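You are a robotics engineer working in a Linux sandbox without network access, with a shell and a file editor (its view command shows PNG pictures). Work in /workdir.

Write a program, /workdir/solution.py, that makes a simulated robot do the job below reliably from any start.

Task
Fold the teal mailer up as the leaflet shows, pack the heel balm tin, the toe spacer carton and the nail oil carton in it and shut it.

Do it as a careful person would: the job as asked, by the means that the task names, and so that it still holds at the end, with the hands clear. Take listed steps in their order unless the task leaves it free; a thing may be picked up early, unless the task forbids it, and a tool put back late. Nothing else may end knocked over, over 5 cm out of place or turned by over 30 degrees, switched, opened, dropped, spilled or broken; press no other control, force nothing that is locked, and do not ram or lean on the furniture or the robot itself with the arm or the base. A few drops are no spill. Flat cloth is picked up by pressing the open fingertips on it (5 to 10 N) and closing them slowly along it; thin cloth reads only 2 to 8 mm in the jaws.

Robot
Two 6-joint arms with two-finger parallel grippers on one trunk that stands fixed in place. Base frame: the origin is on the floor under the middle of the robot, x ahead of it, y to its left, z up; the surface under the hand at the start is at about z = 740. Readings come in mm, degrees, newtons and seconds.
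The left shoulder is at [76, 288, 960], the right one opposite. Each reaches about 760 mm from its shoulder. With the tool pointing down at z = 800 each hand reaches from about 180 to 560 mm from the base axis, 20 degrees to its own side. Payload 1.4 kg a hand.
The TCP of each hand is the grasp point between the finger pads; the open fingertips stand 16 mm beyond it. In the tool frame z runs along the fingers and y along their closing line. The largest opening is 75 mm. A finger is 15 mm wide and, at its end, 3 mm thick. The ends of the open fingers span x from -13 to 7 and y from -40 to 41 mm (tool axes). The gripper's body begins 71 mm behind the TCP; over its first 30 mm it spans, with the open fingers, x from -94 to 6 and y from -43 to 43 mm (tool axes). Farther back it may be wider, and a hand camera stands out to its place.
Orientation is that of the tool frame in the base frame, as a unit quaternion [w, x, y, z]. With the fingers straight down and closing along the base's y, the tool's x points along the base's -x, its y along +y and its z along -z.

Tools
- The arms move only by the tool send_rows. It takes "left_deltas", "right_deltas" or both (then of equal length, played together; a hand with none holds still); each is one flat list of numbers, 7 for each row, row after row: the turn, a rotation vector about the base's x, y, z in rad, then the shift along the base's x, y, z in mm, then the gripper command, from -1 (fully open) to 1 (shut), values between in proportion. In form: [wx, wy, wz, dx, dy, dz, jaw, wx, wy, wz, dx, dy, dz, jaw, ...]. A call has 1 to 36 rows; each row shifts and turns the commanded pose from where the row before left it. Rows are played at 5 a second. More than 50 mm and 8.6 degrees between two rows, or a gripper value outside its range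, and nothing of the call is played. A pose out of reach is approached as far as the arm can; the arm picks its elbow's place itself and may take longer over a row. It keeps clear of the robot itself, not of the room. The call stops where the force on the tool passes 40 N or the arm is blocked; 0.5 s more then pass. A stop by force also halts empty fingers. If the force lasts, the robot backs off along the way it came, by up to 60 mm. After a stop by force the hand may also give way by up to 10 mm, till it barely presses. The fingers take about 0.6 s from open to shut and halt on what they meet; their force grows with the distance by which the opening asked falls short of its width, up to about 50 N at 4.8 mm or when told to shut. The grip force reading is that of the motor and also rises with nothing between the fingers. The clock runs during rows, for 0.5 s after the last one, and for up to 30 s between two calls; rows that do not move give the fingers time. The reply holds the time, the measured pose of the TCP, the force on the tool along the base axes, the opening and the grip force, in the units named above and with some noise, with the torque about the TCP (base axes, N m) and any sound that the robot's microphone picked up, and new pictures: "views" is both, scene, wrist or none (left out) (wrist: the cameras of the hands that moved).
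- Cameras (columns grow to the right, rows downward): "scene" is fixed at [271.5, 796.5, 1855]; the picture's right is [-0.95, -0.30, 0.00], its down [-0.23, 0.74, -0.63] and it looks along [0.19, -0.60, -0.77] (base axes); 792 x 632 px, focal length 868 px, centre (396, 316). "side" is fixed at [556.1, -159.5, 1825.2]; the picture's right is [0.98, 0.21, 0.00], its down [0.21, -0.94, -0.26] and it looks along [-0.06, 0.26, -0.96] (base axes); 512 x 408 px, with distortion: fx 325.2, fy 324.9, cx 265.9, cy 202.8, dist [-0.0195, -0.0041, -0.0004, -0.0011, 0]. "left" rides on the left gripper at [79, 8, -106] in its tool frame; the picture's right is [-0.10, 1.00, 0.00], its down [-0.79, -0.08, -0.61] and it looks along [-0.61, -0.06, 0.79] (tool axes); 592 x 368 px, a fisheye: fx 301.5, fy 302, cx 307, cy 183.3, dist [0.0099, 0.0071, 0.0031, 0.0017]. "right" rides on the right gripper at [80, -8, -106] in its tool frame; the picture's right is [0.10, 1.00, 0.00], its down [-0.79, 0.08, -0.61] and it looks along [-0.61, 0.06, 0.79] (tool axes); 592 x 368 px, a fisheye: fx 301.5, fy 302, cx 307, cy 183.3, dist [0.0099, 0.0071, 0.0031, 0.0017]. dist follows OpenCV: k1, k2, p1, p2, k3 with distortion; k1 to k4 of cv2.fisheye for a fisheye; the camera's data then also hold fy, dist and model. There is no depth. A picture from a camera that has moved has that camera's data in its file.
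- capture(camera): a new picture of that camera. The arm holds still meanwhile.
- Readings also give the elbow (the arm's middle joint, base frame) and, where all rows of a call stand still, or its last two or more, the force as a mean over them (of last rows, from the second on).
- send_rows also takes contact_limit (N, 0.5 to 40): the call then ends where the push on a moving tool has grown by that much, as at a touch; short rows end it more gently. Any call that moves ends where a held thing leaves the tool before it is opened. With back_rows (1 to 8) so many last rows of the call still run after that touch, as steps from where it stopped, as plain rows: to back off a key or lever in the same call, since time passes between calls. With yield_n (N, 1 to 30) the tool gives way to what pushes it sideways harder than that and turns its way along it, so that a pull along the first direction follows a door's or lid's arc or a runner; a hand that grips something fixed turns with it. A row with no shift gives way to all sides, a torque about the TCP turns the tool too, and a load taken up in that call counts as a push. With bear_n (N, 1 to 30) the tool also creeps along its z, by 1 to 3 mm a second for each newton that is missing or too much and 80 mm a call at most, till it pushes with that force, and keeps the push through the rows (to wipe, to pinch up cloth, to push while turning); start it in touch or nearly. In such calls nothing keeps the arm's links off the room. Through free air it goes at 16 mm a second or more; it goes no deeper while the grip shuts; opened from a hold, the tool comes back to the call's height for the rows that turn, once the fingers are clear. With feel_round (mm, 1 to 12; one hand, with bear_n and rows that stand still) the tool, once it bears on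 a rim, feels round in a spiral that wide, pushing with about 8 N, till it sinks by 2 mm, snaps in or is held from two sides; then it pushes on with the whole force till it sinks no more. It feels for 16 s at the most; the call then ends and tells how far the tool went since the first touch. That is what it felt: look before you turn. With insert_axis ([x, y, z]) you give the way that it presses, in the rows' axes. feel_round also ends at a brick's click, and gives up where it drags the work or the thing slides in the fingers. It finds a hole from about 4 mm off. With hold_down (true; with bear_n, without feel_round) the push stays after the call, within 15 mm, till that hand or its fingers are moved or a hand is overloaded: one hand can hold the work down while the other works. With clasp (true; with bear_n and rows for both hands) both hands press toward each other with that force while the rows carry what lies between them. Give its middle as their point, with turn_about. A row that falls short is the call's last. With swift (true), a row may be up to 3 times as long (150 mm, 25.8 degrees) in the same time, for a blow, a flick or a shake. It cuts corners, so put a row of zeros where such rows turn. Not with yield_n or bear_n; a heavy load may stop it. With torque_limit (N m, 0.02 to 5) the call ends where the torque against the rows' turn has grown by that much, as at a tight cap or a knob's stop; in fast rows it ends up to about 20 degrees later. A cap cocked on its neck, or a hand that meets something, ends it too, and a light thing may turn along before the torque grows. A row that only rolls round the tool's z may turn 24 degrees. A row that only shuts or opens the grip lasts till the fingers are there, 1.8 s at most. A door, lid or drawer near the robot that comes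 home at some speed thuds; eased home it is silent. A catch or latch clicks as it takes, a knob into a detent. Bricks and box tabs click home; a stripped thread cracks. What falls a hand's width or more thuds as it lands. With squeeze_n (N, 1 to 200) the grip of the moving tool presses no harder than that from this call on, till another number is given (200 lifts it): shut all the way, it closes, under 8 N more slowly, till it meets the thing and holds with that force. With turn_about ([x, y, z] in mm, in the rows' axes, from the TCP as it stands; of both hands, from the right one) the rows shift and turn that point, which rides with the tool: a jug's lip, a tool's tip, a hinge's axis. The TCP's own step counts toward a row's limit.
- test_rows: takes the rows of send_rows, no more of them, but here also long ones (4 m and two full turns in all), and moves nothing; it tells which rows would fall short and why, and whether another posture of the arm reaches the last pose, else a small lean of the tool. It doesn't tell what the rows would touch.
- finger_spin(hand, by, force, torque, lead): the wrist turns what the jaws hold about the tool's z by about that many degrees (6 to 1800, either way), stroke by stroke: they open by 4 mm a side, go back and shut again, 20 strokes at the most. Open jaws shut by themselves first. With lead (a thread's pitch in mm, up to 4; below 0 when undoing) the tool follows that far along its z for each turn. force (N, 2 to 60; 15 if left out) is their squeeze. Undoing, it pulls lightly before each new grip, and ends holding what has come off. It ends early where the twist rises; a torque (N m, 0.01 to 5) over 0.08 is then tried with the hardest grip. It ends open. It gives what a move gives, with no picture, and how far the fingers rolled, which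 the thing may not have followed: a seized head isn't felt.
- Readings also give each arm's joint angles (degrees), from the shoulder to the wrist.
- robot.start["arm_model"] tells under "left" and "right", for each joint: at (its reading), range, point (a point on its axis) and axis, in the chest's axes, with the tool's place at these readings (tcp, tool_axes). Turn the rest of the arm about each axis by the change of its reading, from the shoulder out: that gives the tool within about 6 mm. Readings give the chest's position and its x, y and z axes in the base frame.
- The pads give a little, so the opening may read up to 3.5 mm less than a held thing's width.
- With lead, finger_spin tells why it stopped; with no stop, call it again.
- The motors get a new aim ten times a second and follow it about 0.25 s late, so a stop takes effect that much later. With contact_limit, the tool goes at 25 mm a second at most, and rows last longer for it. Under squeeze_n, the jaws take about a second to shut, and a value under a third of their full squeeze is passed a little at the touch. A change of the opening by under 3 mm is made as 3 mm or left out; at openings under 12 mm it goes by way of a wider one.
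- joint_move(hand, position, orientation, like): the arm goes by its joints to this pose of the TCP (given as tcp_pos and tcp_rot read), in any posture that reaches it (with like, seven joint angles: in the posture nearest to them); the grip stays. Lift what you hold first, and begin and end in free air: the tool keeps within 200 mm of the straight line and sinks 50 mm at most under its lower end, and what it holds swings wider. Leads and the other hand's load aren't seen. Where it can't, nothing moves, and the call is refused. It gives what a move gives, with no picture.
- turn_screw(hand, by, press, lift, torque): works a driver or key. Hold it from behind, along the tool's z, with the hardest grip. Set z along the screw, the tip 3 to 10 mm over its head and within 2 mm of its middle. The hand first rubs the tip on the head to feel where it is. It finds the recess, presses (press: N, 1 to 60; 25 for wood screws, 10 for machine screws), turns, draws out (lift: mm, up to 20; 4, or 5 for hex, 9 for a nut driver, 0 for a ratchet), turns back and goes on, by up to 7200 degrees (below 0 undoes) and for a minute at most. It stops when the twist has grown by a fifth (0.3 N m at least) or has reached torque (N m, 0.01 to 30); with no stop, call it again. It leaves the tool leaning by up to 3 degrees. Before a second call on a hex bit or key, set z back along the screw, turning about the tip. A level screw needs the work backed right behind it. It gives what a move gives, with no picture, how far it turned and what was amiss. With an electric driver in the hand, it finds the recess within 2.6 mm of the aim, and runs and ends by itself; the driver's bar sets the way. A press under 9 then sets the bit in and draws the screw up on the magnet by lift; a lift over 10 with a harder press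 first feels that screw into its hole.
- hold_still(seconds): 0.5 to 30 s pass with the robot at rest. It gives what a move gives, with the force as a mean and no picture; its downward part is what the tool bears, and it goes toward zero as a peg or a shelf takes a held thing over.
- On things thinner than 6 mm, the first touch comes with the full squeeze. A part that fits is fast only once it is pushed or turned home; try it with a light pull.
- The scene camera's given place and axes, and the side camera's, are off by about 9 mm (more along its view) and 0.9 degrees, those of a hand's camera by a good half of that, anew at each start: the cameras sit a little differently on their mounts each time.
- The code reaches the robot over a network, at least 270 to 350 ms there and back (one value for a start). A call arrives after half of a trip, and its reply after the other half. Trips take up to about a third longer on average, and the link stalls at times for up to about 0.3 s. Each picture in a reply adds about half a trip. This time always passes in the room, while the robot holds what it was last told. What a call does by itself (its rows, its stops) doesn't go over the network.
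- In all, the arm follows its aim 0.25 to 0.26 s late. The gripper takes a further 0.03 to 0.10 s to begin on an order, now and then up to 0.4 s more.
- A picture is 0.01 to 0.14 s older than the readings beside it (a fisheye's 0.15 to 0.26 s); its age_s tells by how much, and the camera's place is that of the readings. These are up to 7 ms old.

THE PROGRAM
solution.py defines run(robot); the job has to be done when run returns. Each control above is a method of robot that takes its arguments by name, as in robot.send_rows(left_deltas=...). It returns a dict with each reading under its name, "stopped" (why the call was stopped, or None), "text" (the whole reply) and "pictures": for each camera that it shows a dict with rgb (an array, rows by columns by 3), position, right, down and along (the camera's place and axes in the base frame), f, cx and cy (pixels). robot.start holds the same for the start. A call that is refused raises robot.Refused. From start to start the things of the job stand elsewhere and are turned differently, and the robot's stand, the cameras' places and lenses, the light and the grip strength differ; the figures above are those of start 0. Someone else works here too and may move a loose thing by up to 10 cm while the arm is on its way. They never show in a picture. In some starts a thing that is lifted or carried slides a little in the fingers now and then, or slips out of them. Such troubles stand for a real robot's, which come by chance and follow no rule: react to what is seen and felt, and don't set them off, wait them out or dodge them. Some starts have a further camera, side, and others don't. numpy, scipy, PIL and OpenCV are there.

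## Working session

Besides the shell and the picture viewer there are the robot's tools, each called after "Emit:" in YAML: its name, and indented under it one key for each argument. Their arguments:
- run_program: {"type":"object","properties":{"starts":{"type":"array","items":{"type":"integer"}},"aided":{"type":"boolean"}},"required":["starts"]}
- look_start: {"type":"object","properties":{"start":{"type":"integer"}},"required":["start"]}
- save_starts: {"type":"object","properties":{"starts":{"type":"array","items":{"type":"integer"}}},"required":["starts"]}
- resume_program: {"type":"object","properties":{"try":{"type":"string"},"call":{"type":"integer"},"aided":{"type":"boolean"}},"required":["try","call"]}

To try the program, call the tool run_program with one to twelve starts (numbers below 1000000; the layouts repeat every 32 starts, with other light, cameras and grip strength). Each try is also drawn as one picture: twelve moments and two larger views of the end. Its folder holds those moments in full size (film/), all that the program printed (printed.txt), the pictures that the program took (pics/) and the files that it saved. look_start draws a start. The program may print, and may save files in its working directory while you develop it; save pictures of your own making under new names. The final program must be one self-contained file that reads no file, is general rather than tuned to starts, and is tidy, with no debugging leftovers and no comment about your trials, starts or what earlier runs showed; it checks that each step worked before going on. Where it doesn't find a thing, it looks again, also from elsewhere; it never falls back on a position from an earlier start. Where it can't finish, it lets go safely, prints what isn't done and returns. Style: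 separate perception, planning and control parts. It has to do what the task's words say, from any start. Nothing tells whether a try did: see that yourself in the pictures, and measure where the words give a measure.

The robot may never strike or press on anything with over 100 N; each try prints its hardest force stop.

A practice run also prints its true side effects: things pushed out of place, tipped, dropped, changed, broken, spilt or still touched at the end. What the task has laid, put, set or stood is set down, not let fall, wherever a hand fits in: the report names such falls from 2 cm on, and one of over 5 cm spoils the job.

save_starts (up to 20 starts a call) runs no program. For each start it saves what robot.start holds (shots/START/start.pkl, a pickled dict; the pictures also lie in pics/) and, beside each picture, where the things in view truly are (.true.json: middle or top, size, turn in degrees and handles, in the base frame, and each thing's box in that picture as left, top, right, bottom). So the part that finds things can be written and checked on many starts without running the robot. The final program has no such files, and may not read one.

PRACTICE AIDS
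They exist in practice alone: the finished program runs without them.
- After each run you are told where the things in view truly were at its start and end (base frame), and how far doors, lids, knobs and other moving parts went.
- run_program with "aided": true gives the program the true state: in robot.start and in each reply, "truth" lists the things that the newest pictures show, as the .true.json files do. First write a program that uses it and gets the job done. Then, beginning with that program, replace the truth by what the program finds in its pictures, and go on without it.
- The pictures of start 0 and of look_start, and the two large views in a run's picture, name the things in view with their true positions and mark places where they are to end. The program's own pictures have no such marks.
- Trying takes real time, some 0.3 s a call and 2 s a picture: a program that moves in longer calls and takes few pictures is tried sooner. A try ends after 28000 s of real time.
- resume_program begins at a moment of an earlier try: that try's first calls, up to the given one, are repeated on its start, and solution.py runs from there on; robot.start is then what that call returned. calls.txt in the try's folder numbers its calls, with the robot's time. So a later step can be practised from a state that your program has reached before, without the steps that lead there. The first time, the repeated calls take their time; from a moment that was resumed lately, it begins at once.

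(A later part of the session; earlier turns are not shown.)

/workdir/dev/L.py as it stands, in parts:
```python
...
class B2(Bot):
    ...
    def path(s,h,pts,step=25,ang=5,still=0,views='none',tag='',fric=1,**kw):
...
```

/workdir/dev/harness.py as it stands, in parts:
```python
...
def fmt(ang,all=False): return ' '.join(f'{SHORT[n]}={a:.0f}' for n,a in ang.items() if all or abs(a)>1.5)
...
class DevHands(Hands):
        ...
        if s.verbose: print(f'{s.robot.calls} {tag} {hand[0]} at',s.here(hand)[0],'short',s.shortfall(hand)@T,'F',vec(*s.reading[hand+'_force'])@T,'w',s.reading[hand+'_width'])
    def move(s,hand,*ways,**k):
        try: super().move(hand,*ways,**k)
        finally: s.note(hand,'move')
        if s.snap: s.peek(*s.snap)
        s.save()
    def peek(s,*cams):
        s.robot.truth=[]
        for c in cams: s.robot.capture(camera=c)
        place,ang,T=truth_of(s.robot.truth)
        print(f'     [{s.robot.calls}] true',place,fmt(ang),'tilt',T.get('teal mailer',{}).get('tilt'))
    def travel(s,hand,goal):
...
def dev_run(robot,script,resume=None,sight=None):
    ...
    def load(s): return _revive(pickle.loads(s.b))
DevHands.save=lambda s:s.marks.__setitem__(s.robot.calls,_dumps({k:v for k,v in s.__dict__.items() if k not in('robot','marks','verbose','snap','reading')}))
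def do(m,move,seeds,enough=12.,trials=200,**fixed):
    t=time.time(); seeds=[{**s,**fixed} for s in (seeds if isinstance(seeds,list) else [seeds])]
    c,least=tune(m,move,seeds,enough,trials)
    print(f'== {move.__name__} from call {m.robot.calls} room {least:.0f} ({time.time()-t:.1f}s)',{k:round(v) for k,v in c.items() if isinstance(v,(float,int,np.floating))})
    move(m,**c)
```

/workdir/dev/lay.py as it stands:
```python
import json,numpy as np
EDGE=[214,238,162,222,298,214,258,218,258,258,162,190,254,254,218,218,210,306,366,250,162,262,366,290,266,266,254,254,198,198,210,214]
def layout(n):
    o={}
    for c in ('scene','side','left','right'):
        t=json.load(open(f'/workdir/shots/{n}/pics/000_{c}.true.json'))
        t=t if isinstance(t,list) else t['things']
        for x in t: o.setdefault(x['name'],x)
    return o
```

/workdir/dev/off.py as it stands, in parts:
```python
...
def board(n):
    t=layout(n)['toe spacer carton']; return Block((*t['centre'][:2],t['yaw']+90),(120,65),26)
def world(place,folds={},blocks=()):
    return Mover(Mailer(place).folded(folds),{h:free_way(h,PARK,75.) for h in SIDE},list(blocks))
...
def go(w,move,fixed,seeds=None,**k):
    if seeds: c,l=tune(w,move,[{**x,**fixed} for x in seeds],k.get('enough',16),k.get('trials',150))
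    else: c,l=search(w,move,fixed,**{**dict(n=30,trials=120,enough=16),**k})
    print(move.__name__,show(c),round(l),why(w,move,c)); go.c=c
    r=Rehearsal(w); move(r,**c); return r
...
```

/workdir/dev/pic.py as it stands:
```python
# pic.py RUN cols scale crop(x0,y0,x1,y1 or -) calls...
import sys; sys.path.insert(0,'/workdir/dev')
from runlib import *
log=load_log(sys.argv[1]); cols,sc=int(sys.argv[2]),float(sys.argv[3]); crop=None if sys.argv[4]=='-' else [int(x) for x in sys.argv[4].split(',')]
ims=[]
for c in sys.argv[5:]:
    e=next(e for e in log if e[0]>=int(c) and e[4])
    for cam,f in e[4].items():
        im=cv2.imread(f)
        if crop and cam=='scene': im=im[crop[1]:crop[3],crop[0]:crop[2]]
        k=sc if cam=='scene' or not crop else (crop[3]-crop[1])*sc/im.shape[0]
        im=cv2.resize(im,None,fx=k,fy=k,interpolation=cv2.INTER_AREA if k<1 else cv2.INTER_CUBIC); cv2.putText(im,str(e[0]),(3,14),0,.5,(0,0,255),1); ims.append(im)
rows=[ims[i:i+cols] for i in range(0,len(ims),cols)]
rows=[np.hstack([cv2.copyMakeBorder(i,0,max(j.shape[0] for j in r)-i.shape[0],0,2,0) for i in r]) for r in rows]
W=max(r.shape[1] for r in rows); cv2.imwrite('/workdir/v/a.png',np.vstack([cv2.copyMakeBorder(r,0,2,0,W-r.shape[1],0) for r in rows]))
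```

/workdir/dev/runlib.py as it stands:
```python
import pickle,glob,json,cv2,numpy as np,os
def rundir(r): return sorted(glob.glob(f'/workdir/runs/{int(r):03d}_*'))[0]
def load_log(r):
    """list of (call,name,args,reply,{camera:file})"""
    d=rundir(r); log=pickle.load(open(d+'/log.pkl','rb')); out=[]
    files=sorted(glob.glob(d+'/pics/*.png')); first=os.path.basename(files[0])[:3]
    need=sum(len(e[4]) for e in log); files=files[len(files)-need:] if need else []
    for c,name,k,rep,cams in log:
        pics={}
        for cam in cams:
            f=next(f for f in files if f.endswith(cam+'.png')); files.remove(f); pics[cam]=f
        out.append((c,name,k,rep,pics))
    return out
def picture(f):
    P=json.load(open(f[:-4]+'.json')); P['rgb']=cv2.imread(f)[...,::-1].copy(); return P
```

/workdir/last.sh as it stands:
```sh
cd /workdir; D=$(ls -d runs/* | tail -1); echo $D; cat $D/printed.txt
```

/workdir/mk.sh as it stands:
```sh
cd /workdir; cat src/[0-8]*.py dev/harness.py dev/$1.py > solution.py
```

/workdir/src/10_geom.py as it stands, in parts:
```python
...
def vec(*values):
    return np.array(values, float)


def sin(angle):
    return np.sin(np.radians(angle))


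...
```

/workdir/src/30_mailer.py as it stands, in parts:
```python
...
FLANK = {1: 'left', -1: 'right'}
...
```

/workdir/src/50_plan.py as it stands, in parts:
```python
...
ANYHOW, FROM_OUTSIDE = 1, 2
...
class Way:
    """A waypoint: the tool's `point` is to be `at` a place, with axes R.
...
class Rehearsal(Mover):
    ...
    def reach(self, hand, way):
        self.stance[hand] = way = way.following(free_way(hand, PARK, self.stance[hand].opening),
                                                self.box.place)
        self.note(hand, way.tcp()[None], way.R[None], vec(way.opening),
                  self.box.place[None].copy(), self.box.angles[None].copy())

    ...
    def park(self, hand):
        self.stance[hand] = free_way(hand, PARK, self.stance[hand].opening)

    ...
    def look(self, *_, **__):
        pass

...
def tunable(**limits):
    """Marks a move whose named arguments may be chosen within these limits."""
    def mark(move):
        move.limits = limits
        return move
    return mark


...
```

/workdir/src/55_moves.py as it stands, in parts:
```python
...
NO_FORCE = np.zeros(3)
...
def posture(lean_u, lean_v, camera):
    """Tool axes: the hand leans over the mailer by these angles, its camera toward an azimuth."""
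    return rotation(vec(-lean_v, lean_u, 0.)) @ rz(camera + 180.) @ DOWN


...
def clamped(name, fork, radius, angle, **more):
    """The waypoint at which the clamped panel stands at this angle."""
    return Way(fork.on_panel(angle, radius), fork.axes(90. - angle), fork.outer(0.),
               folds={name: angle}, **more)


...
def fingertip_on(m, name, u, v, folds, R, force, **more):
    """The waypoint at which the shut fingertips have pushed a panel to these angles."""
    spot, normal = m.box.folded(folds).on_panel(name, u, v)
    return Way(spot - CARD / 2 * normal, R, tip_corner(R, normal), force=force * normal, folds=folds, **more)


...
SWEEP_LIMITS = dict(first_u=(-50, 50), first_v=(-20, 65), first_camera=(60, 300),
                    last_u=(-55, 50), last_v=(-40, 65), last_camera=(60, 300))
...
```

```bash
cd /workdir && cat > dev/t1.py <<'EOF'
def route(a,b,bulge=0,n=6):
    a,b=vec(*a),vec(*b); return [a+(b-a)*s+vec(0,bulge*np.sin(np.pi*s),0) for s in np.arange(1,n+1)/n]
def ear(*v): return dict(zip(SWEEP_LIMITS,v))
def script(m):
    m.verbose=False
    do(m,carry,dict(lean=10,along=55,tilt=11),enough=8,hand='left',camera=1,route=route(m.box.place,(370,70,0),20))
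    do(m,hold,dict(lean=30,along=63,tilt=11),enough=8,hand='left',camera=1,route=[])
    m.look('left')
    m.verbose=True; m.snap=('scene',)
    do(m,fold_ear,[ear(-9,50,95,-1,44,128)],enough=10,side=-1,wall='front',angle=158)
    do(m,fold_ear,[ear(-2,45,205,-26,30,252)],enough=10,side=-1,wall='back',angle=160)
    m.park('right'); m.look('right')
def run(robot): dev_run(robot,script,('023',112))
EOF
sh mk.sh t1 && python3 dev/fake.py 0 | grep ==
```

```text
== carry from call 112 room 26 (0.0s) {'lean': 10, 'along': 55, 'tilt': 11, 'camera': 1}
== hold from call 120 room 26 (0.0s) {'lean': 30, 'along': 63, 'tilt': 11, 'camera': 1}
== fold_ear from call 128 room 12 (0.4s) {'first_u': -5, 'first_v': 42, 'first_camera': 86, 'last_u': -4, 'last_v': 48, 'last_camera': 123, 'side': -1, 'angle': 158}
== fold_ear from call 135 room 10 (0.4s) {'first_u': 3, 'first_v': 52, 'first_camera': 186, 'last_u': -26, 'last_v': 32, 'last_camera': 256, 'side': -1, 'angle': 160}
```

Emit:
resume_program:
  try: "023_start0"
  call: 112
  aided: true

```text
start 0: the program ran to its end; ended at 228 s after 33 calls; force stops 0; side effects: parcel front is still touched; picture: runs/028_start0/film.png
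truly, at the start (base frame, mm): teal mailer middle [357.0, 34.0, 741.0], turned -76.0 degrees; heel balm tin middle [579.0, -226.0, 756.0], turned 132.0 degrees; teal mailer inside top [360.0, 35.0, 743.0], turned -76.0 degrees; toe spacer carton middle [524.0, -285.0, 756.0], turned 137.0 degrees; nail oil carton middle [473.0, -340.0, 757.0], turned 142.0 degrees; teal mailer front wall middle [266.0, 12.0, 741.0], turned to 0.0 degrees (shut 90.0, open 0.0); teal mailer left outer wall middle [325.0, 165.0, 741.0], turned to 0.0 degrees (shut 90.0, open 0.0); teal mailer left front ear middle [237.0, 136.0, 741.0], turned to -0.0 degrees (shut 90.0, open 0.0); teal mailer back wall middle [447.0, 56.0, 741.0], turned to -0.0 degrees (shut 90.0, open 0.0); teal mailer left wall top middle [316.0, 199.0, 741.0], turned to 0.0 degrees (shut 90.0, open 0.0); teal mailer left back ear middle [415.0, 180.0, 741.0], turned to 0.0 degrees (shut 90.0, open 0.0); teal mailer left inner wall middle [308.0, 232.0, 741.0], turned to 0.0 degrees (shut 90.0, open 0.0); teal mailer right outer wall middle [389.0, -97.0, 741.0], turned to 0.0 degrees (shut 90.0, open 0.0); teal mailer right front ear middle [298.0, -111.0, 741.0], turned to -0.0 degrees (shut 90.0, open 0.0); teal mailer right inner wall middle [405.0, -164.0, 741.0], turned to 0.0 degrees (shut 90.0, open 0.0); teal mailer right back ear middle [476.0, -68.0, 741.0], turned to 0.0 degrees (shut 90.0, open 0.0)
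truly, at the end (base frame, mm): teal mailer middle [384.0, 86.0, 742.0], turned -84.0 degrees; heel balm tin middle [579.0, -226.0, 756.0], turned 132.0 degrees; teal mailer inside top [388.0, 86.0, 743.0], turned -84.0 degrees; toe spacer carton middle [524.0, -285.0, 756.0], turned 137.0 degrees; nail oil carton middle [473.0, -340.0, 757.0], turned 142.0 degrees; teal mailer left front ear middle [304.0, 205.0, 771.0], turned to -6.6 degrees (shut 90.0, open 0.0); teal mailer front wall middle [320.0, 79.0, 773.0], turned to 85.4 degrees (shut 90.0, open 0.0); teal mailer left outer wall middle [370.0, 220.0, 742.0], turned to 0.6 degrees (shut 90.0, open 0.0); teal mailer left wall top middle [366.0, 255.0, 742.0], turned to 0.0 degrees (shut 90.0, open 0.0); teal mailer back wall middle [445.0, 92.0, 773.0], turned to 91.4 degrees (shut 90.0, open 0.0); teal mailer left back ear middle [444.0, 217.0, 772.0], turned to -25.9 degrees (shut 90.0, open 0.0); teal mailer left lid wing middle [430.0, 207.0, 865.0], turned to 0.6 degrees (shut 90.0, open 0.0); teal mailer left inner wall middle [363.0, 289.0, 743.0], turned to -0.0 degrees (shut 90.0, open 0.0); teal mailer lid middle [443.0, 92.0, 864.0], turned to -0.2 degrees (shut 90.0, open 0.0); teal mailer right front ear middle [358.0, -18.0, 774.0], turned to 88.6 degrees (shut 90.0, open 0.0); teal mailer tuck flap middle [442.0, 92.0, 952.0], turned to -1.2 degrees (shut 90.0, open 0.0)
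truly, parts that move: teal mailer front wall turns from 90 (shut) to 0 (open) degrees: 0 at the start, 0 to 145.5 on the way, 85.4 at the end; teal mailer left outer wall turns from 90 (shut) to 0 (open) degrees: 0 at the start, 0 to 0.7 on the way, 0.6 at the end; teal mailer left front ear turns from 90 (shut) to 0 (open) degrees: -0 at the start, -17.4 to -0 on the way, -6.6 at the end; teal mailer back wall turns from 90 (shut) to 0 (open) degrees: -0 at the start, -0.1 to 155.5 on the way, 91.4 at the end; teal mailer left wall top turns from 90 (shut) to 0 (open) degrees: 0 at the start, 0 to 0 on the way, 0 at the end; teal mailer left back ear turns from 90 (shut) to 0 (open) degrees: 0 at the start, -53.7 to 0.1 on the way, -25.9 at the end; teal mailer left inner wall turns from 90 (shut) to 0 (open) degrees: 0 at the start, 0 to 0 on the way, -0 at the end; teal mailer right outer wall turns from 90 (shut) to 0 (open) degrees: 0 at the start, 0 to 0.5 on the way, 0 at the end
== carry from call 112 room 26 (0.0s) {'lean': 10, 'along': 55, 'tilt': 11, 'camera': 1}
   [115] look: place [383.9 122.7  95.5] was [384.  123.2  96. ] fr=73 ba=91 LFE=-7 LBE=-26 RFE=-7 tilt 0
== hold from call 120 room 26 (0.0s) {'lean': 30, 'along': 63, 'tilt': 11, 'camera': 1}
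   [123] look: place [373.4  74.3   1.3] was [370.  70.   0.] fr=76 ba=80 LFE=-7 LBE=-26 RFE=-7 tilt 0
   [128] look: place [376.8  74.4   1.6] was [373.4  74.3   1.3] fr=85 ba=80 LFE=-7 LBE=-26 RFE=-7 tilt 0
== fold_ear from call 128 room 17 (0.0s) {'first_u': -9, 'first_v': 50, 'first_camera': 95, 'last_u': -1, 'last_v': 44, 'last_camera': 128, 'side': -1, 'angle': 158}
129 travel r at [ -93.6 -173.1   64.2] short [ 0.8 -2.3  0. ] F [0.  0.3 0.5] w 0.0
   [131] look: place [376.8  74.2   1.7] was [376.8  74.4   1.6] fr=85 ba=80 LFE=-7 LBE=-26 RFE=-7 tilt 0
132 move r at [-46.5 -58.4  39.3] short [ 7.1 -2.5  1. ] F [-1.1 -2.3  0.9] w 0.0
     [133] true [378.8  75.    2.8] fr=85 ba=80 LFE=-7 LBE=-26 RFE=166 RBE=-26 tilt 0
134 move r at [ -28.6 -153.6   71.4] short [ 0.2 -0.2 -0.5] F [ 1.9  0.4 -0.7] w 0.0
     [135] true [378.6  75.    2.6] fr=85 ba=80 LFE=-7 RFE=89 RBE=-26 tilt 0
== fold_ear from call 135 room 11 (0.2s) {'first_u': 1, 'first_v': 49, 'first_camera': 192, 'last_u': -25, 'last_v': 30, 'last_camera': 256, 'side': -1, 'angle': 160}
136 travel r at [ 103.  -162.8   60.7] short [-1.7  0.4 -1.9] F [-3.9  0.1  0.6] w 0.0
   [138] look: place [378.6  75.    2.6] was [376.8  74.2   1.7] fr=85 ba=80 LFE=-7 LBE=-26 RBE=-26 tilt 0
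139 move r at [ 58.1 -57.8  41.4] short [-25.   29.2   2.2] F [-1.7 -7.4  2.2] w 0.0
     [140] true [387.   89.2   8.3] fr=85 ba=92 LFE=-7 RFE=89 RBE=65 tilt 0
141 move r at [  21.3 -149.1   78. ] short [-1.3  0.2 -1.5] F [ 2.6  0.4 -1.6] w 0.0
     [142] true [384.   86.    6.2] fr=85 ba=91 LFE=-7 RFE=89 RBE=39 tilt 0
143 travel r at [-117.6 -429.2  222.3] short [-0.3 -1.2 -1.1] F [-0.2  1.  -1.5] w 0.0
   [145] look: place [384.   85.6   6.1] was [378.6  75.    2.6] fr=85 ba=91 LFE=-7 LBE=-26 RFE=89 tilt 0
calls 145 time 226.9
```

```bash
cd /workdir && python3 dev/pic.py 28 3 1.5 330,170,650,450 137 138 140 && ls runs/028*/film
```

```text
00_0s.png
01_21s.png
02_44s.png
03_64s.png
04_88s.png
05_112s.png
06_138s.png
07_168s.png
08_186s.png
09_206s.png
10_220s.png
11_228s.png
```

View /workdir/v/a.png

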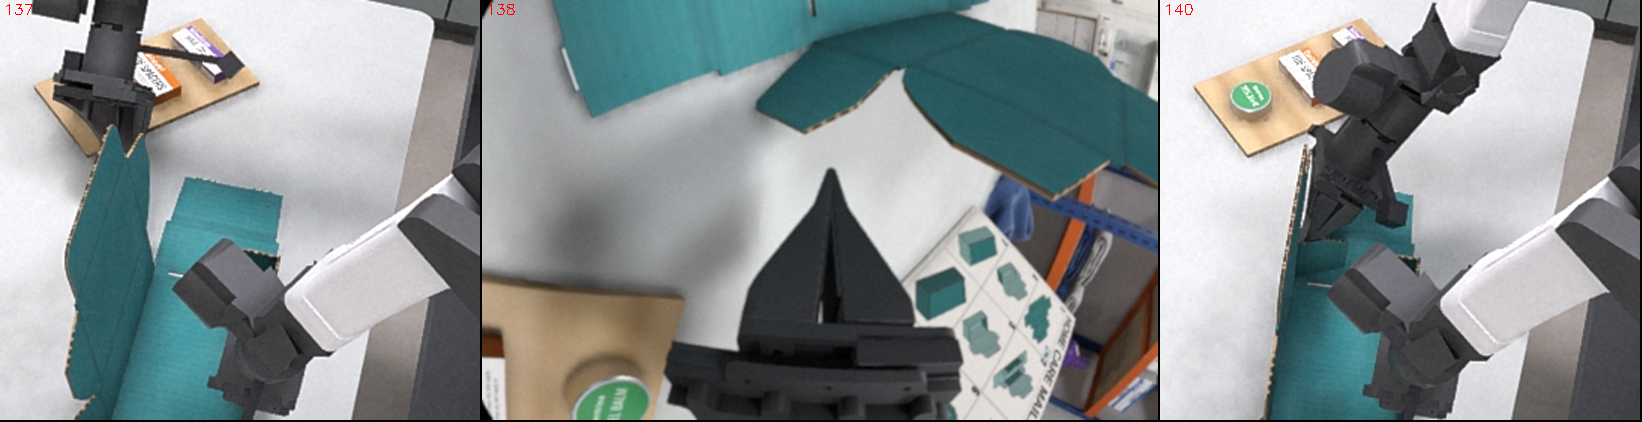

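```bash
cd /workdir && python3 - <<'EOF'
s=open('dev/harness.py').read()
s=s.replace("""    def move(s,hand,*ways,**k):
""","""    split=False
    def move(s,hand,*ways,**k):
        if s.split and len(ways)>1:
            for w in ways: s.move(hand,w,**k)
            return
""")
s=s.replace("('robot','marks','verbose','snap','reading')","('robot','marks','verbose','snap','reading','split')")
s=s.replace("""        print(f'     [{s.robot.calls}] true',place,fmt(ang),'tilt',T.get('teal mailer',{}).get('tilt'))""","""        print(f'     [{s.robot.calls}] true',place,fmt(ang),'tilt',T.get('teal mailer',{}).get('tilt'),'| plan',fmt({n:s.box[n] for n in getattr(s,'watch',())},True))""")
open('dev/harness.py','w').write(s)
EOF
cat > dev/t1.py <<'EOF'
def ear(*v): return dict(zip(SWEEP_LIMITS,v))
def script(m):
    m.verbose=True; m.snap=('scene','right'); m.split=True; m.watch=('back','right back ear')
    do(m,fold_ear,[ear(1,49,192,-25,30,256)],enough=8,side=-1,wall='back',angle=160)
def run(robot): dev_run(robot,script,('028',135))
EOF
sh mk.sh t1
```

```text
(no output)
```

Emit:
resume_program:
  try: "028_start0"
  call: 135
  aided: true

```text
start 0: the program ran to its end; ended at 249 s after 48 calls; force stops 0; side effects: parcel front is still touched; picture: runs/029_start0/film.png
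truly, at the start (base frame, mm): teal mailer middle [357.0, 34.0, 741.0], turned -76.0 degrees; heel balm tin middle [579.0, -226.0, 756.0], turned 132.0 degrees; teal mailer inside top [360.0, 35.0, 743.0], turned -76.0 degrees; toe spacer carton middle [524.0, -285.0, 756.0], turned 137.0 degrees; nail oil carton middle [473.0, -340.0, 757.0], turned 142.0 degrees; teal mailer front wall middle [266.0, 12.0, 741.0], turned to 0.0 degrees (shut 90.0, open 0.0); teal mailer left outer wall middle [325.0, 165.0, 741.0], turned to 0.0 degrees (shut 90.0, open 0.0); teal mailer left front ear middle [237.0, 136.0, 741.0], turned to -0.0 degrees (shut 90.0, open 0.0); teal mailer back wall middle [447.0, 56.0, 741.0], turned to -0.0 degrees (shut 90.0, open 0.0); teal mailer left wall top middle [316.0, 199.0, 741.0], turned to 0.0 degrees (shut 90.0, open 0.0); teal mailer left back ear middle [415.0, 180.0, 741.0], turned to 0.0 degrees (shut 90.0, open 0.0); teal mailer left inner wall middle [308.0, 232.0, 741.0], turned to 0.0 degrees (shut 90.0, open 0.0); teal mailer right outer wall middle [389.0, -97.0, 741.0], turned to 0.0 degrees (shut 90.0, open 0.0); teal mailer right front ear middle [298.0, -111.0, 741.0], turned to -0.0 degrees (shut 90.0, open 0.0); teal mailer right inner wall middle [405.0, -164.0, 741.0], turned to 0.0 degrees (shut 90.0, open 0.0); teal mailer right back ear middle [476.0, -68.0, 741.0], turned to 0.0 degrees (shut 90.0, open 0.0)
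truly, at the end (base frame, mm): teal mailer middle [379.0, 75.0, 742.0], turned -88.0 degrees; heel balm tin middle [579.0, -226.0, 756.0], turned 132.0 degrees; teal mailer inside top [383.0, 75.0, 743.0], turned -88.0 degrees; toe spacer carton middle [524.0, -285.0, 756.0], turned 137.0 degrees; nail oil carton middle [473.0, -340.0, 757.0], turned 142.0 degrees; teal mailer left front ear middle [306.0, 199.0, 771.0], turned to -6.6 degrees (shut 90.0, open 0.0); teal mailer front wall middle [314.0, 72.0, 773.0], turned to 84.9 degrees (shut 90.0, open 0.0); teal mailer right back ear middle [424.0, -24.0, 777.0], turned to 89.4 degrees (shut 90.0, open 0.0); teal mailer right wall top middle [386.0, -95.0, 742.0], turned to -0.0 degrees (shut 90.0, open 0.0); teal mailer right outer wall middle [385.0, -60.0, 742.0], turned to 0.0 degrees (shut 90.0, open 0.0); teal mailer right lid wing middle [471.0, -37.0, 863.0], turned to 0.1 degrees (shut 90.0, open 0.0); teal mailer right inner wall middle [388.0, -129.0, 742.0], turned to 0.0 degrees (shut 90.0, open 0.0); teal mailer right front ear middle [346.0, -27.0, 774.0], turned to 88.6 degrees (shut 90.0, open 0.0); teal mailer left outer wall middle [373.0, 210.0, 742.0], turned to 0.1 degrees (shut 90.0, open 0.0); teal mailer left wall top middle [371.0, 245.0, 742.0], turned to 0.0 degrees (shut 90.0, open 0.0); teal mailer back wall middle [447.0, 78.0, 773.0], turned to 78.3 degrees (shut 90.0, open 0.0)
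truly, parts that move: teal mailer front wall turns from 90 (shut) to 0 (open) degrees: 0 at the start, 0 to 85 on the way, 84.9 at the end; teal mailer left outer wall turns from 90 (shut) to 0 (open) degrees: 0 at the start, 0 to 0.2 on the way, 0.1 at the end; teal mailer left front ear turns from 90 (shut) to 0 (open) degrees: -0 at the start, -6.6 to -0 on the way, -6.6 at the end; teal mailer back wall turns from 90 (shut) to 0 (open) degrees: -0 at the start, -0 to 91.1 on the way, 78.3 at the end; teal mailer left wall top turns from 90 (shut) to 0 (open) degrees: 0 at the start, 0 to 0 on the way, 0 at the end; teal mailer left back ear turns from 90 (shut) to 0 (open) degrees: 0 at the start, -26.1 to 0 on the way, -25.9 at the end; teal mailer left inner wall turns from 90 (shut) to 0 (open) degrees: 0 at the start, 0 to 0 on the way, -0 at the end; teal mailer right outer wall turns from 90 (shut) to 0 (open) degrees: 0 at the start, 0 to 0.2 on the way, 0 at the end
short [ 2.  -1.3  6. ] F [ 3.1 -0.1 -1.9] w 0.0
     [144] true [378.6  75.    2.6] fr=85 ba=80 LFE=-7 RFE=89 RBE=-16 tilt 0 | plan ba=80 RBE=-26
145 move r at [  65.3 -144.9   37.9] short [ 7.8 -0.3  6.1] F [ 3.6  0.4 -1.3] w 0.0
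     [147] true [378.6  75.    2.6] fr=85 ba=84 LFE=-7 RFE=89 RBE=13 tilt 0 | plan ba=90 RBE=-3
148 move r at [  47.6 -142.6   38.2] short [ 7.  -3.   4.6] F [ 4.4 -1.  -1.5] w 0.0
     [150] true [378.6  75.    2.6] fr=85 ba=88 LFE=-7 RFE=89 RBE=32 tilt 0 | plan ba=89 RBE=21
151 move r at [  33.3 -133.4   39.5] short [ 7.9 -3.5  3.3] F [ 3.6 -1.5 -1.7] w 0.0
     [153] true [378.6  75.    2.6] fr=85 ba=91 LFE=-7 RFE=89 RBE=53 tilt 0 | plan ba=87 RBE=44
154 move r at [  24.8 -118.7   42.3] short [ 7.6 -4.2  1.3] F [ 3.1 -1.7 -1.7] w 0.0
     [156] true [378.6  75.    2.6] fr=85 ba=91 LFE=-7 RFE=89 RBE=74 tilt 0 | plan ba=83 RBE=67
157 move r at [  23.7 -101.    45.5] short [ 6.3 -3.9  0.4] F [ 0.8 -0.2 -0.9] w 0.0
     [159] true [378.6  75.    2.6] fr=85 ba=89 LFE=-7 RFE=89 RBE=94 tilt 0 | plan ba=80 RBE=90
160 move r at [ 29.9 -83.   47.2] short [ 3.3 -3.  -0.6] F [ 2.7 -0.4 -0.8] w 0.0
     [162] true [378.6  75.    2.6] fr=85 ba=85 LFE=-7 RFE=89 RBE=116 tilt 0 | plan ba=76 RBE=114
163 move r at [ 42.1 -67.8  45.9] short [3.6 0.  0.5] F [-1.6 -1.1  0.9] w 0.0
     [165] true [378.6  75.    2.6] fr=85 ba=78 LFE=-7 RFE=89 RBE=135 tilt 0 | plan ba=72 RBE=137
166 move r at [ 58.1 -57.8  41.4] short [-0.   0.7  1.6] F [-2.4 -2.1  1.9] w 0.0
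     [168] true [378.6  75.    2.6] fr=85 ba=78 LFE=-7 RFE=89 RBE=165 tilt 0 | plan ba=70 RBE=160
169 move r at [ 38.8 -68.8  45. ] short [2.8 0.  1.9] F [-0.6  0.7  0.2] w 0.0
     [171] true [378.6  75.    2.6] fr=85 ba=78 LFE=-7 RFE=89 RBE=132 tilt 0 | plan ba=75 RBE=135
172 move r at [ 26.6 -85.7  45.7] short [ 2.2 -0.3  0.8] F [-0.1  1.  -1.9] w 0.0
     [174] true [378.6  75.    2.6] fr=85 ba=78 LFE=-7 RFE=89 RBE=109 tilt 0 | plan ba=79 RBE=110
175 move r at [  23.9 -104.6   45.4] short [ 1.   0.3 -0.7] F [-2.5  0.   0.5] w 0.0
     [177] true [378.6  75.    2.6] fr=85 ba=78 LFE=-7 RFE=89 RBE=89 tilt 0 | plan ba=80 RBE=86
178 move r at [  28.1 -119.7   44.6] short [2.2 0.5 0.3] F [-3.5  0.9  1.1] w 0.0
     [180] true [378.6  75.    2.5] fr=85 ba=78 LFE=-7 RFE=89 RBE=89 tilt 0 | plan ba=80 RBE=86
181 move r at [  21.2 -149.2   77.9] short [1.3 0.8 2.6] F [0.1 0.3 0.3] w 0.0
     [183] true [378.6  74.8   2.5] fr=85 ba=78 LFE=-7 RFE=89 RBE=89 tilt 0 | plan ba=80 RBE=86
calls 183 time 247.8
```

```bash
cd /workdir && cat > dev/t1.py <<'EOF'
def script(m):
    m.verbose=True; m.snap=('scene','right'); m.split=True; m.watch=('right outer','right top','right inner')
    do(m,roll_side_wall,[dict(lean=28,along=10,first_lean=20)],enough=8,side=-1)
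def run(robot): dev_run(robot,script,('029',183))
EOF
sh mk.sh t1; python3 dev/fake.py 0 | grep -e == -e Error -e Trouble
```

```text
== roll_side_wall from call 183 room 14 (0.0s) {'lean': 28, 'along': 10, 'first_lean': 20, 'side': -1}
```

Emit:
resume_program:
  try: "029_start0"
  call: 183
  aided: true

```text
start 0: the program ran to its end; ended at 294 s after 57 calls; force stops 0; side effects: parcel front is still touched; parcel right inner is still touched; picture: runs/030_start0/film.png
truly, at the start (base frame, mm): teal mailer middle [357.0, 34.0, 741.0], turned -76.0 degrees; heel balm tin middle [579.0, -226.0, 756.0], turned 132.0 degrees; teal mailer inside top [360.0, 35.0, 743.0], turned -76.0 degrees; toe spacer carton middle [524.0, -285.0, 756.0], turned 137.0 degrees; nail oil carton middle [473.0, -340.0, 757.0], turned 142.0 degrees; teal mailer front wall middle [266.0, 12.0, 741.0], turned to 0.0 degrees (shut 90.0, open 0.0); teal mailer left outer wall middle [325.0, 165.0, 741.0], turned to 0.0 degrees (shut 90.0, open 0.0); teal mailer left front ear middle [237.0, 136.0, 741.0], turned to -0.0 degrees (shut 90.0, open 0.0); teal mailer back wall middle [447.0, 56.0, 741.0], turned to -0.0 degrees (shut 90.0, open 0.0); teal mailer left wall top middle [316.0, 199.0, 741.0], turned to 0.0 degrees (shut 90.0, open 0.0); teal mailer left back ear middle [415.0, 180.0, 741.0], turned to 0.0 degrees (shut 90.0, open 0.0); teal mailer left inner wall middle [308.0, 232.0, 741.0], turned to 0.0 degrees (shut 90.0, open 0.0); teal mailer right outer wall middle [389.0, -97.0, 741.0], turned to 0.0 degrees (shut 90.0, open 0.0); teal mailer right front ear middle [298.0, -111.0, 741.0], turned to -0.0 degrees (shut 90.0, open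 0.0); teal mailer right inner wall middle [405.0, -164.0, 741.0], turned to 0.0 degrees (shut 90.0, open 0.0); teal mailer right back ear middle [476.0, -68.0, 741.0], turned to 0.0 degrees (shut 90.0, open 0.0)
truly, at the end (base frame, mm): teal mailer middle [379.0, 74.0, 742.0], turned -88.0 degrees; heel balm tin middle [579.0, -226.0, 756.0], turned 132.0 degrees; teal mailer inside top [383.0, 74.0, 743.0], turned -88.0 degrees; toe spacer carton middle [524.0, -285.0, 756.0], turned 137.0 degrees; nail oil carton middle [473.0, -340.0, 757.0], turned 142.0 degrees; teal mailer right inner wall middle [383.0, -36.0, 811.0], turned to 64.0 degrees (shut 90.0, open 0.0); teal mailer right wall top middle [384.0, -65.0, 797.0], turned to 40.7 degrees (shut 90.0, open 0.0); teal mailer left front ear middle [307.0, 199.0, 771.0], turned to -6.7 degrees (shut 90.0, open 0.0); teal mailer right front ear middle [346.0, -28.0, 774.0], turned to 88.6 degrees (shut 90.0, open 0.0); teal mailer front wall middle [315.0, 72.0, 773.0], turned to 84.9 degrees (shut 90.0, open 0.0); teal mailer right outer wall middle [383.0, -47.0, 767.0], turned to 54.8 degrees (shut 90.0, open 0.0); teal mailer right back ear middle [421.0, -25.0, 775.0], turned to 88.4 degrees (shut 90.0, open 0.0); teal mailer left outer wall middle [374.0, 209.0, 742.0], turned to 0.5 degrees (shut 90.0, open 0.0); teal mailer right lid wing middle [464.0, -38.0, 864.0], turned to 0.1 degrees (shut 90.0, open 0.0); teal mailer left wall top middle [372.0, 244.0, 742.0], turned to 1.2 degrees (shut 90.0, open 0.0); teal mailer back wall middle [445.0, 77.0, 773.0], turned to 81.4 degrees (shut 90.0, open 0.0)
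truly, parts that move: teal mailer front wall turns from 90 (shut) to 0 (open) degrees: 0 at the start, 0 to 85.2 on the way, 84.9 at the end; teal mailer left outer wall turns from 90 (shut) to 0 (open) degrees: 0 at the start, 0 to 6 on the way, 0.5 at the end; teal mailer left front ear turns from 90 (shut) to 0 (open) degrees: -0 at the start, -8.5 to -0 on the way, -6.7 at the end; teal mailer back wall turns from 90 (shut) to 0 (open) degrees: -0 at the start, -0 to 90.6 on the way, 81.4 at the end; teal mailer left wall top turns from 90 (shut) to 0 (open) degrees: 0 at the start, 0 to 2.1 on the way, 1.2 at the end; teal mailer left back ear turns from 90 (shut) to 0 (open) degrees: 0 at the start, -25.9 to 0 on the way, -23.1 at the end; teal mailer left inner wall turns from 90 (shut) to 0 (open) degrees: 0 at the start, 0 to 1.6 on the way, 1.6 at the end; teal mailer right outer wall turns from 90 (shut) to 0 (open) degrees: 0 at the start, 0 to 90.6 on the way, 54.8 at the end
80 LFE=-7 RFE=89 RBE=89 RO=42 RT=8 RI=7 tilt 0 | plan RO=45 RT=4 RI=4
205 move r at [  10.  -144.6  101. ] short [ 2.  -4.2 -0.7] F [-0.7 -2.4 -1.8] w 0.0
     [207] true [379.4  76.8   2.5] fr=85 ba=80 LFE=-7 RFE=89 RBE=89 RO=64 RT=7 RI=6 tilt 0 | plan RO=65 RT=4 RI=4
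208 move r at [  10.  -100.4  113.2] short [ 2.6 -3.3 -2.1] F [-0.4 -0.8 -0.5] w 0.0
     [210] true [379.4  76.9   2.5] fr=85 LFE=-7 RFE=89 RBE=89 RO=86 RT=6 RI=6 tilt 0 | plan RO=88 RT=5 RI=5
211 move r at [ 10.  -64.6 103.9] short [ 3.8 -6.5 -0.2] F [-2.8 -2.8  3.2] w 60.5
     [213] true [379.6  76.9   2.5] fr=85 LFE=-7 RFE=93 RBE=92 RO=91 RT=36 RI=14 tilt 0 | plan RO=92 RT=22 RI=22
214 move r at [ 10.  -52.5  86. ] short [ 3.9 -7.2  1.5] F [-3.2 -1.8  2.1] w 70.2
     [216] true [379.6  77.    2.6] fr=85 ba=80 LFE=-7 RFE=90 RBE=94 RO=90 RT=61 RI=14 tilt 0 | plan RO=92 RT=35 RI=35
217 move r at [ 10.  -50.   65.7] short [ 4.2 -0.4  6. ] F [-2.3 -2.3  3.5] w 63.8
     [219] true [379.6  76.8   2.5] fr=85 ba=81 LFE=-7 RFE=89 RBE=92 RO=88 RT=74 RI=31 tilt 0 | plan RO=91 RT=48 RI=48
220 move r at [ 10.  -54.2  49.8] short [ 4.5 -1.5  7.1] F [-2.2 -1.8  3.1] w 53.5
     [222] true [379.6  76.6   2.5] fr=85 ba=81 LFE=-7 RFE=90 RBE=93 RO=89 RT=71 RI=54 tilt 0 | plan RO=90 RT=58 RI=58
223 move r at [ 10.  -62.6  35.1] short [ 4.2 -3.9  4.5] F [-1.6 -1.2  3.2] w 43.6
     [225] true [379.6  76.6   2.5] fr=85 ba=82 LFE=-7 RFE=89 RBE=89 RO=88 RT=72 RI=69 tilt 0 | plan RO=90 RT=68 RI=68
226 move r at [ 10.  -75.3  24.2] short [ 3.4 -7.3  1.1] F [-0.2 -0.4  0.8] w 31.7
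     [228] true [379.6  76.2   2.5] fr=85 ba=82 LFE=-7 RFE=89 RBE=89 RO=88 RT=71 RI=83 tilt 0 | plan RO=90 RT=78 RI=78
229 move r at [ 10.  -86.8  19.3] short [ 2.1 -5.6 -0.1] F [-2.4 -1.7  2.5] w 18.0
     [231] true [379.8  76.4   2.7] fr=85 ba=82 LFE=-7 RFE=90 RBE=89 RO=89 RT=71 RI=99 tilt 0 | plan RO=90 RT=85 RI=85
232 move r at [ 10.  -99.8  18. ] short [ 0.8 -4.5 -0.2] F [-0.3  1.4  8.1] w 8.6
     [234] true [380.   76.8   2.8] fr=85 ba=83 LFE=-7 RFE=90 RBE=90 RO=90 RT=68 RI=112 tilt 0 | plan RO=90 RT=90 RI=90
235 move r at [ 10.  -99.8  18. ] short [-0.4 -4.8  0.1] F [ 2.   3.2 -0.9] w 26.6
     [237] true [380.   76.2   2.8] fr=85 ba=83 LFE=-7 RFE=90 RBE=89 RO=89 RT=65 RI=104 tilt 0 | plan RO=90 RT=90 RI=90
238 move r at [-25.2 -99.8  84.2] short [ 0.3 -0.7  1.9] F [ 2.   2.3 -1.8] w 26.4
     [240] true [378.8  74.    2.1] fr=85 ba=81 LFE=-7 RFE=89 RBE=88 RO=55 RT=41 RI=64 tilt 0 | plan RO=90 RT=90 RI=90
calls 240 time 293.2
```

```bash
cd /workdir && sh last.sh | head -24 | cut -c1-150; python3 - <<'EOF'
import sys; sys.path.insert(0,'dev')
from runlib import *
import re
for e in load_log(30):
    t=[l for l in e[3]['text'].split('\n') if not re.match(r'(time_s|left_|right_|chest|right joints|left joints)',l)]
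    if t and e[1]=='send_rows': print(e[0],t)
EOF
python3 dev/pic.py 30 3 1.6 380,200,620,430 228 234 239 233 237
```

```text
runs/030_start0
== roll_side_wall from call 183 room 14 (0.0s) {'lean': 28, 'along': 10, 'first_lean': 20, 'side': -1}
   [185] look: place [378.6  74.8   2.5] was [378.6  75.    2.6] fr=85 ba=78 LFE=-7 RFE=89 RBE=89 tilt 0
186 travel r at [  10. -262.   47.] short [2.3 0.6 2.7] F [1.3 0.3 0.1] w 0.0
187 move l at [-67.4  70.1  35.5] short [-4.9 -0.2 -4.4] F [ 1.5 -2.   2.4] w 2.4
     [189] true [379.2  76.4   1.9] fr=85 ba=80 LFE=-8 LBE=-23 LO=6 LT=2 LI=2 tilt 10 | plan RO=0 RT=-0 RI=0
190 move r at [  10. -247.   12.] short [ 3.6 -1.3  0.5] F [-2.4 -0.5  2.7] w 0.0
     [192] true [379.2  76.4   1.9] fr=85 ba=80 LFE=-8 LBE=-23 LO=6 LT=2 LI=2 tilt 10 | plan RO=20 RT=-0 RI=0
193 move r at [  10. -212.   12.] short [ 3.1 -1.9  0.2] F [-0.  -0.5  1.3] w 0.0
     [195] true [379.2  76.4   1.9] fr=85 ba=80 LFE=-8 LO=6 LT=2 LI=2 RFE=89 RBE=89 tilt 10 | plan RO=20 RT=-0 RI=0
196 move r at [  10.  -200.7   56.3] short [ 2.7 -2.9 -3. ] F [ 3.3 -1.2 -3.1] w 0.0
     [198] true [379.2  76.6   1.9] fr=85 ba=80 LFE=-8 LO=6 LT=2 LI=2 RFE=89 RBE=89 RO=9 RT=5 RI=4 tilt 10 | plan RO=28 RT=2 RI=2
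199 move l at [-67.4  63.9  28.5] short [-3.4 -2.1 -2.5] F [-0.1  5.6 10.8] w 2.4
     [201] true [379.4  77.    2.5] fr=85 ba=80 LFE=-7 RFE=89 RBE=89 RO=26 RT=8 RI=8 tilt 0 | plan RO=28 RT=2 RI=2
202 move r at [  10.  -178.6   84. ] short [ 3.1 -2.9 -0.7] F [ 2.6 -1.3 -2.1] w 0.0
     [204] true [379.4  77.    2.6] fr=85 ba=80 LFE=-7 RFE=89 RBE=89 RO=42 RT=8 RI=7 tilt 0 | plan RO=45 RT=4 RI=4
205 move r at [  10.  -144.6  101. ] short [ 2.  -4.2 -0.7] F [-0.7 -2.4 -1.8] w 0.0
     [207] true [379.4  76.8   2.5] fr=85 ba=80 LFE=-7 RFE=89 RBE=89 RO=64 RT=7 RI=6 tilt 0 | plan RO=65 RT=4 RI=4
208 move r at [  10.  -100.4  113.2] short [ 2.6 -3.3 -2.1] F [-0.4 -0.8 -0.5] w 0.0
     [210] true [379.4  76.9   2.5] fr=85 LFE=-7 RFE=89 RBE=89 RO=86 RT=6 RI=6 tilt 0 | plan RO=88 RT=5 RI=5
211 move r at [ 10.  -64.6 103.9] short [ 3.8 -6.5 -0.2] F [-2.8 -2.8  3.2] w 60.5
     [213] true [379.6  76.9   2.5] fr=85 LFE=-7 RFE=93 RBE=92 RO=91 RT=36 RI=14 tilt 0 | plan RO=92 RT=22 RI=22
214 move r at [ 10.  -52.5  86. ] short [ 3.9 -7.2  1.5] F [-3.2 -1.8  2.1] w 70.2
     [216] true [379.6  77.    2.6] fr=85 ba=80 LFE=-7 RFE=90 RBE=94 RO=90 RT=61 RI=14 tilt 0 | plan RO=92 RT=35 RI=35
```

View /workdir/v/a.png

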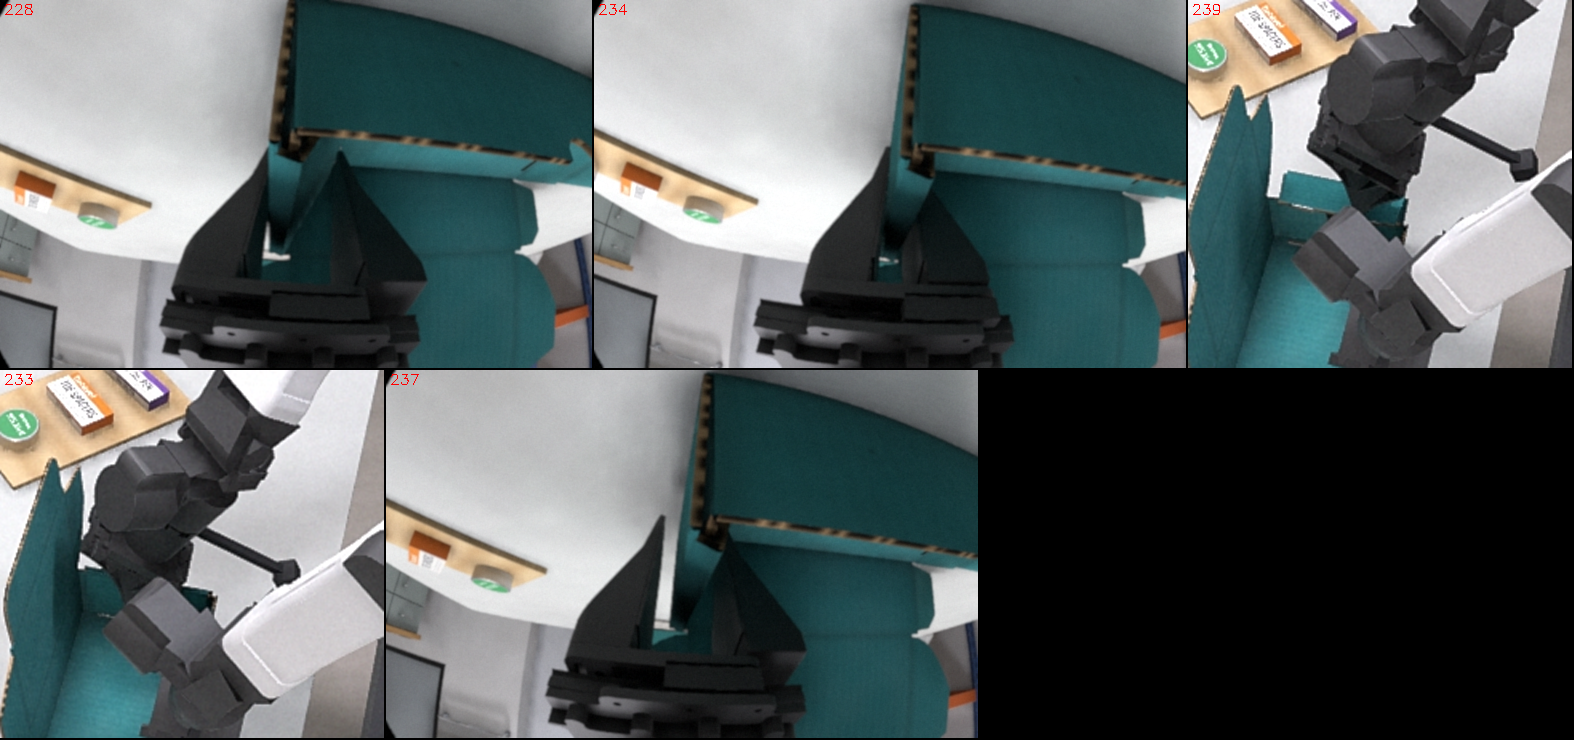

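```bash
cd /workdir && cat >> src/55_moves.py <<'EOF'



@tunable(lean_u=(0, 45), lean_v=(10, 65), camera=(60, 300))
def stand_back_wall(m, side, lean_u, lean_v, camera):
    """Nudges the back wall on until its ears rest on the base."""
    hand, R = FLANK[side], posture(lean_u, side * lean_v, side * camera)

    def pushing(angle, force):
        return fingertip_on(m, 'back', 112., side * 85., {'back': angle}, R, force, step=8.)

    clear = pushing(m.box['back'], 0.)
    m.reach(hand, Way(clear.at + 18 * X - 40 * R[:, 2], R, clear.point, 0.,
                      touch=dict.fromkeys(('back', 'lid', hand + ' wing'), FROM_OUTSIDE)))
    m.look(hand)
    m.move(hand, Way(pushing(m.box['back'], 0.).at + 18 * X), pushing(m.box['back'], 0.), pushing(92., 3.), still=1)
    m.move(hand, Way(pushing(90., 0.).at + 18 * X, force=NO_FORCE), Way(clear.at + 18 * X - 40 * R[:, 2]))


def set_hold(m, hand, angle):
    name, fork, radius, *_ = m.grips[hand]
    m.move(hand, clamped(name, fork, radius, angle))
EOF
cat > /tmp/a.py <<'EOF'
exec(open('dev/off.py').read())
E={f'{a} {b} ear':88 for a in ('left','right') for b in ('front','back')}
w=world((378,74,0),{'front':75,'back':80,**E},[board(0)])
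w=go(w,hold,dict(hand='left',route=[]),[dict(camera=1,lean=30,along=63,tilt=11)],enough=12)
for sd in (1,2,3): go(w,stand_back_wall,dict(side=-1),seed=sd,enough=22)
EOF
python3 /tmp/a.py
```

```text
hold dict(camera=1, lean=30, along=63, tilt=11, hand='left') 14 Lbox=14@11/13 Rik=26@0/13 Ltrunk=45@7/13
stand_back_wall dict(lean_u=15, lean_v=63, camera=185, side=-1) 7 Rbox=7@3/8 Lbox=14@0/8 Rik=19@7/8
stand_back_wall dict(lean_u=15, lean_v=64, camera=185, side=-1) 7 Rbox=7@3/8 Lbox=14@0/8 Rik=18@7/8
stand_back_wall dict(lean_u=15, lean_v=64, camera=184, side=-1) 7 Rbox=7@3/8 Lbox=14@0/8 Rik=15@7/8
```

```bash
cd /workdir && sed -i "s/'back', 112., side \* 85./'back', 108., side * 88./" src/55_moves.py && cat > dev/t1.py <<'EOF'
def script(m):
    m.verbose=True; m.snap=('scene',); m.watch=('right outer','right top','right inner')
    do(m,stand_back_wall,[dict(lean_u=15,lean_v=60,camera=185)],enough=6,side=-1)
    set_hold(m,'left',92.)
    m.snap=('scene','right')
    do(m,roll_side_wall,[dict(lean=28,along=10,first_lean=20)],enough=8,side=-1)
def run(robot): dev_run(robot,script,('029',183))
EOF
sh mk.sh t1; python3 dev/fake.py 0 | grep -e == -e Error -e Trouble
```

```text
== stand_back_wall from call 183 room 5 (0.8s) {'lean_u': 12, 'lean_v': 62, 'camera': 179, 'side': -1}
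AttributeError: 'dict' object has no attribute 'on_panel'
```

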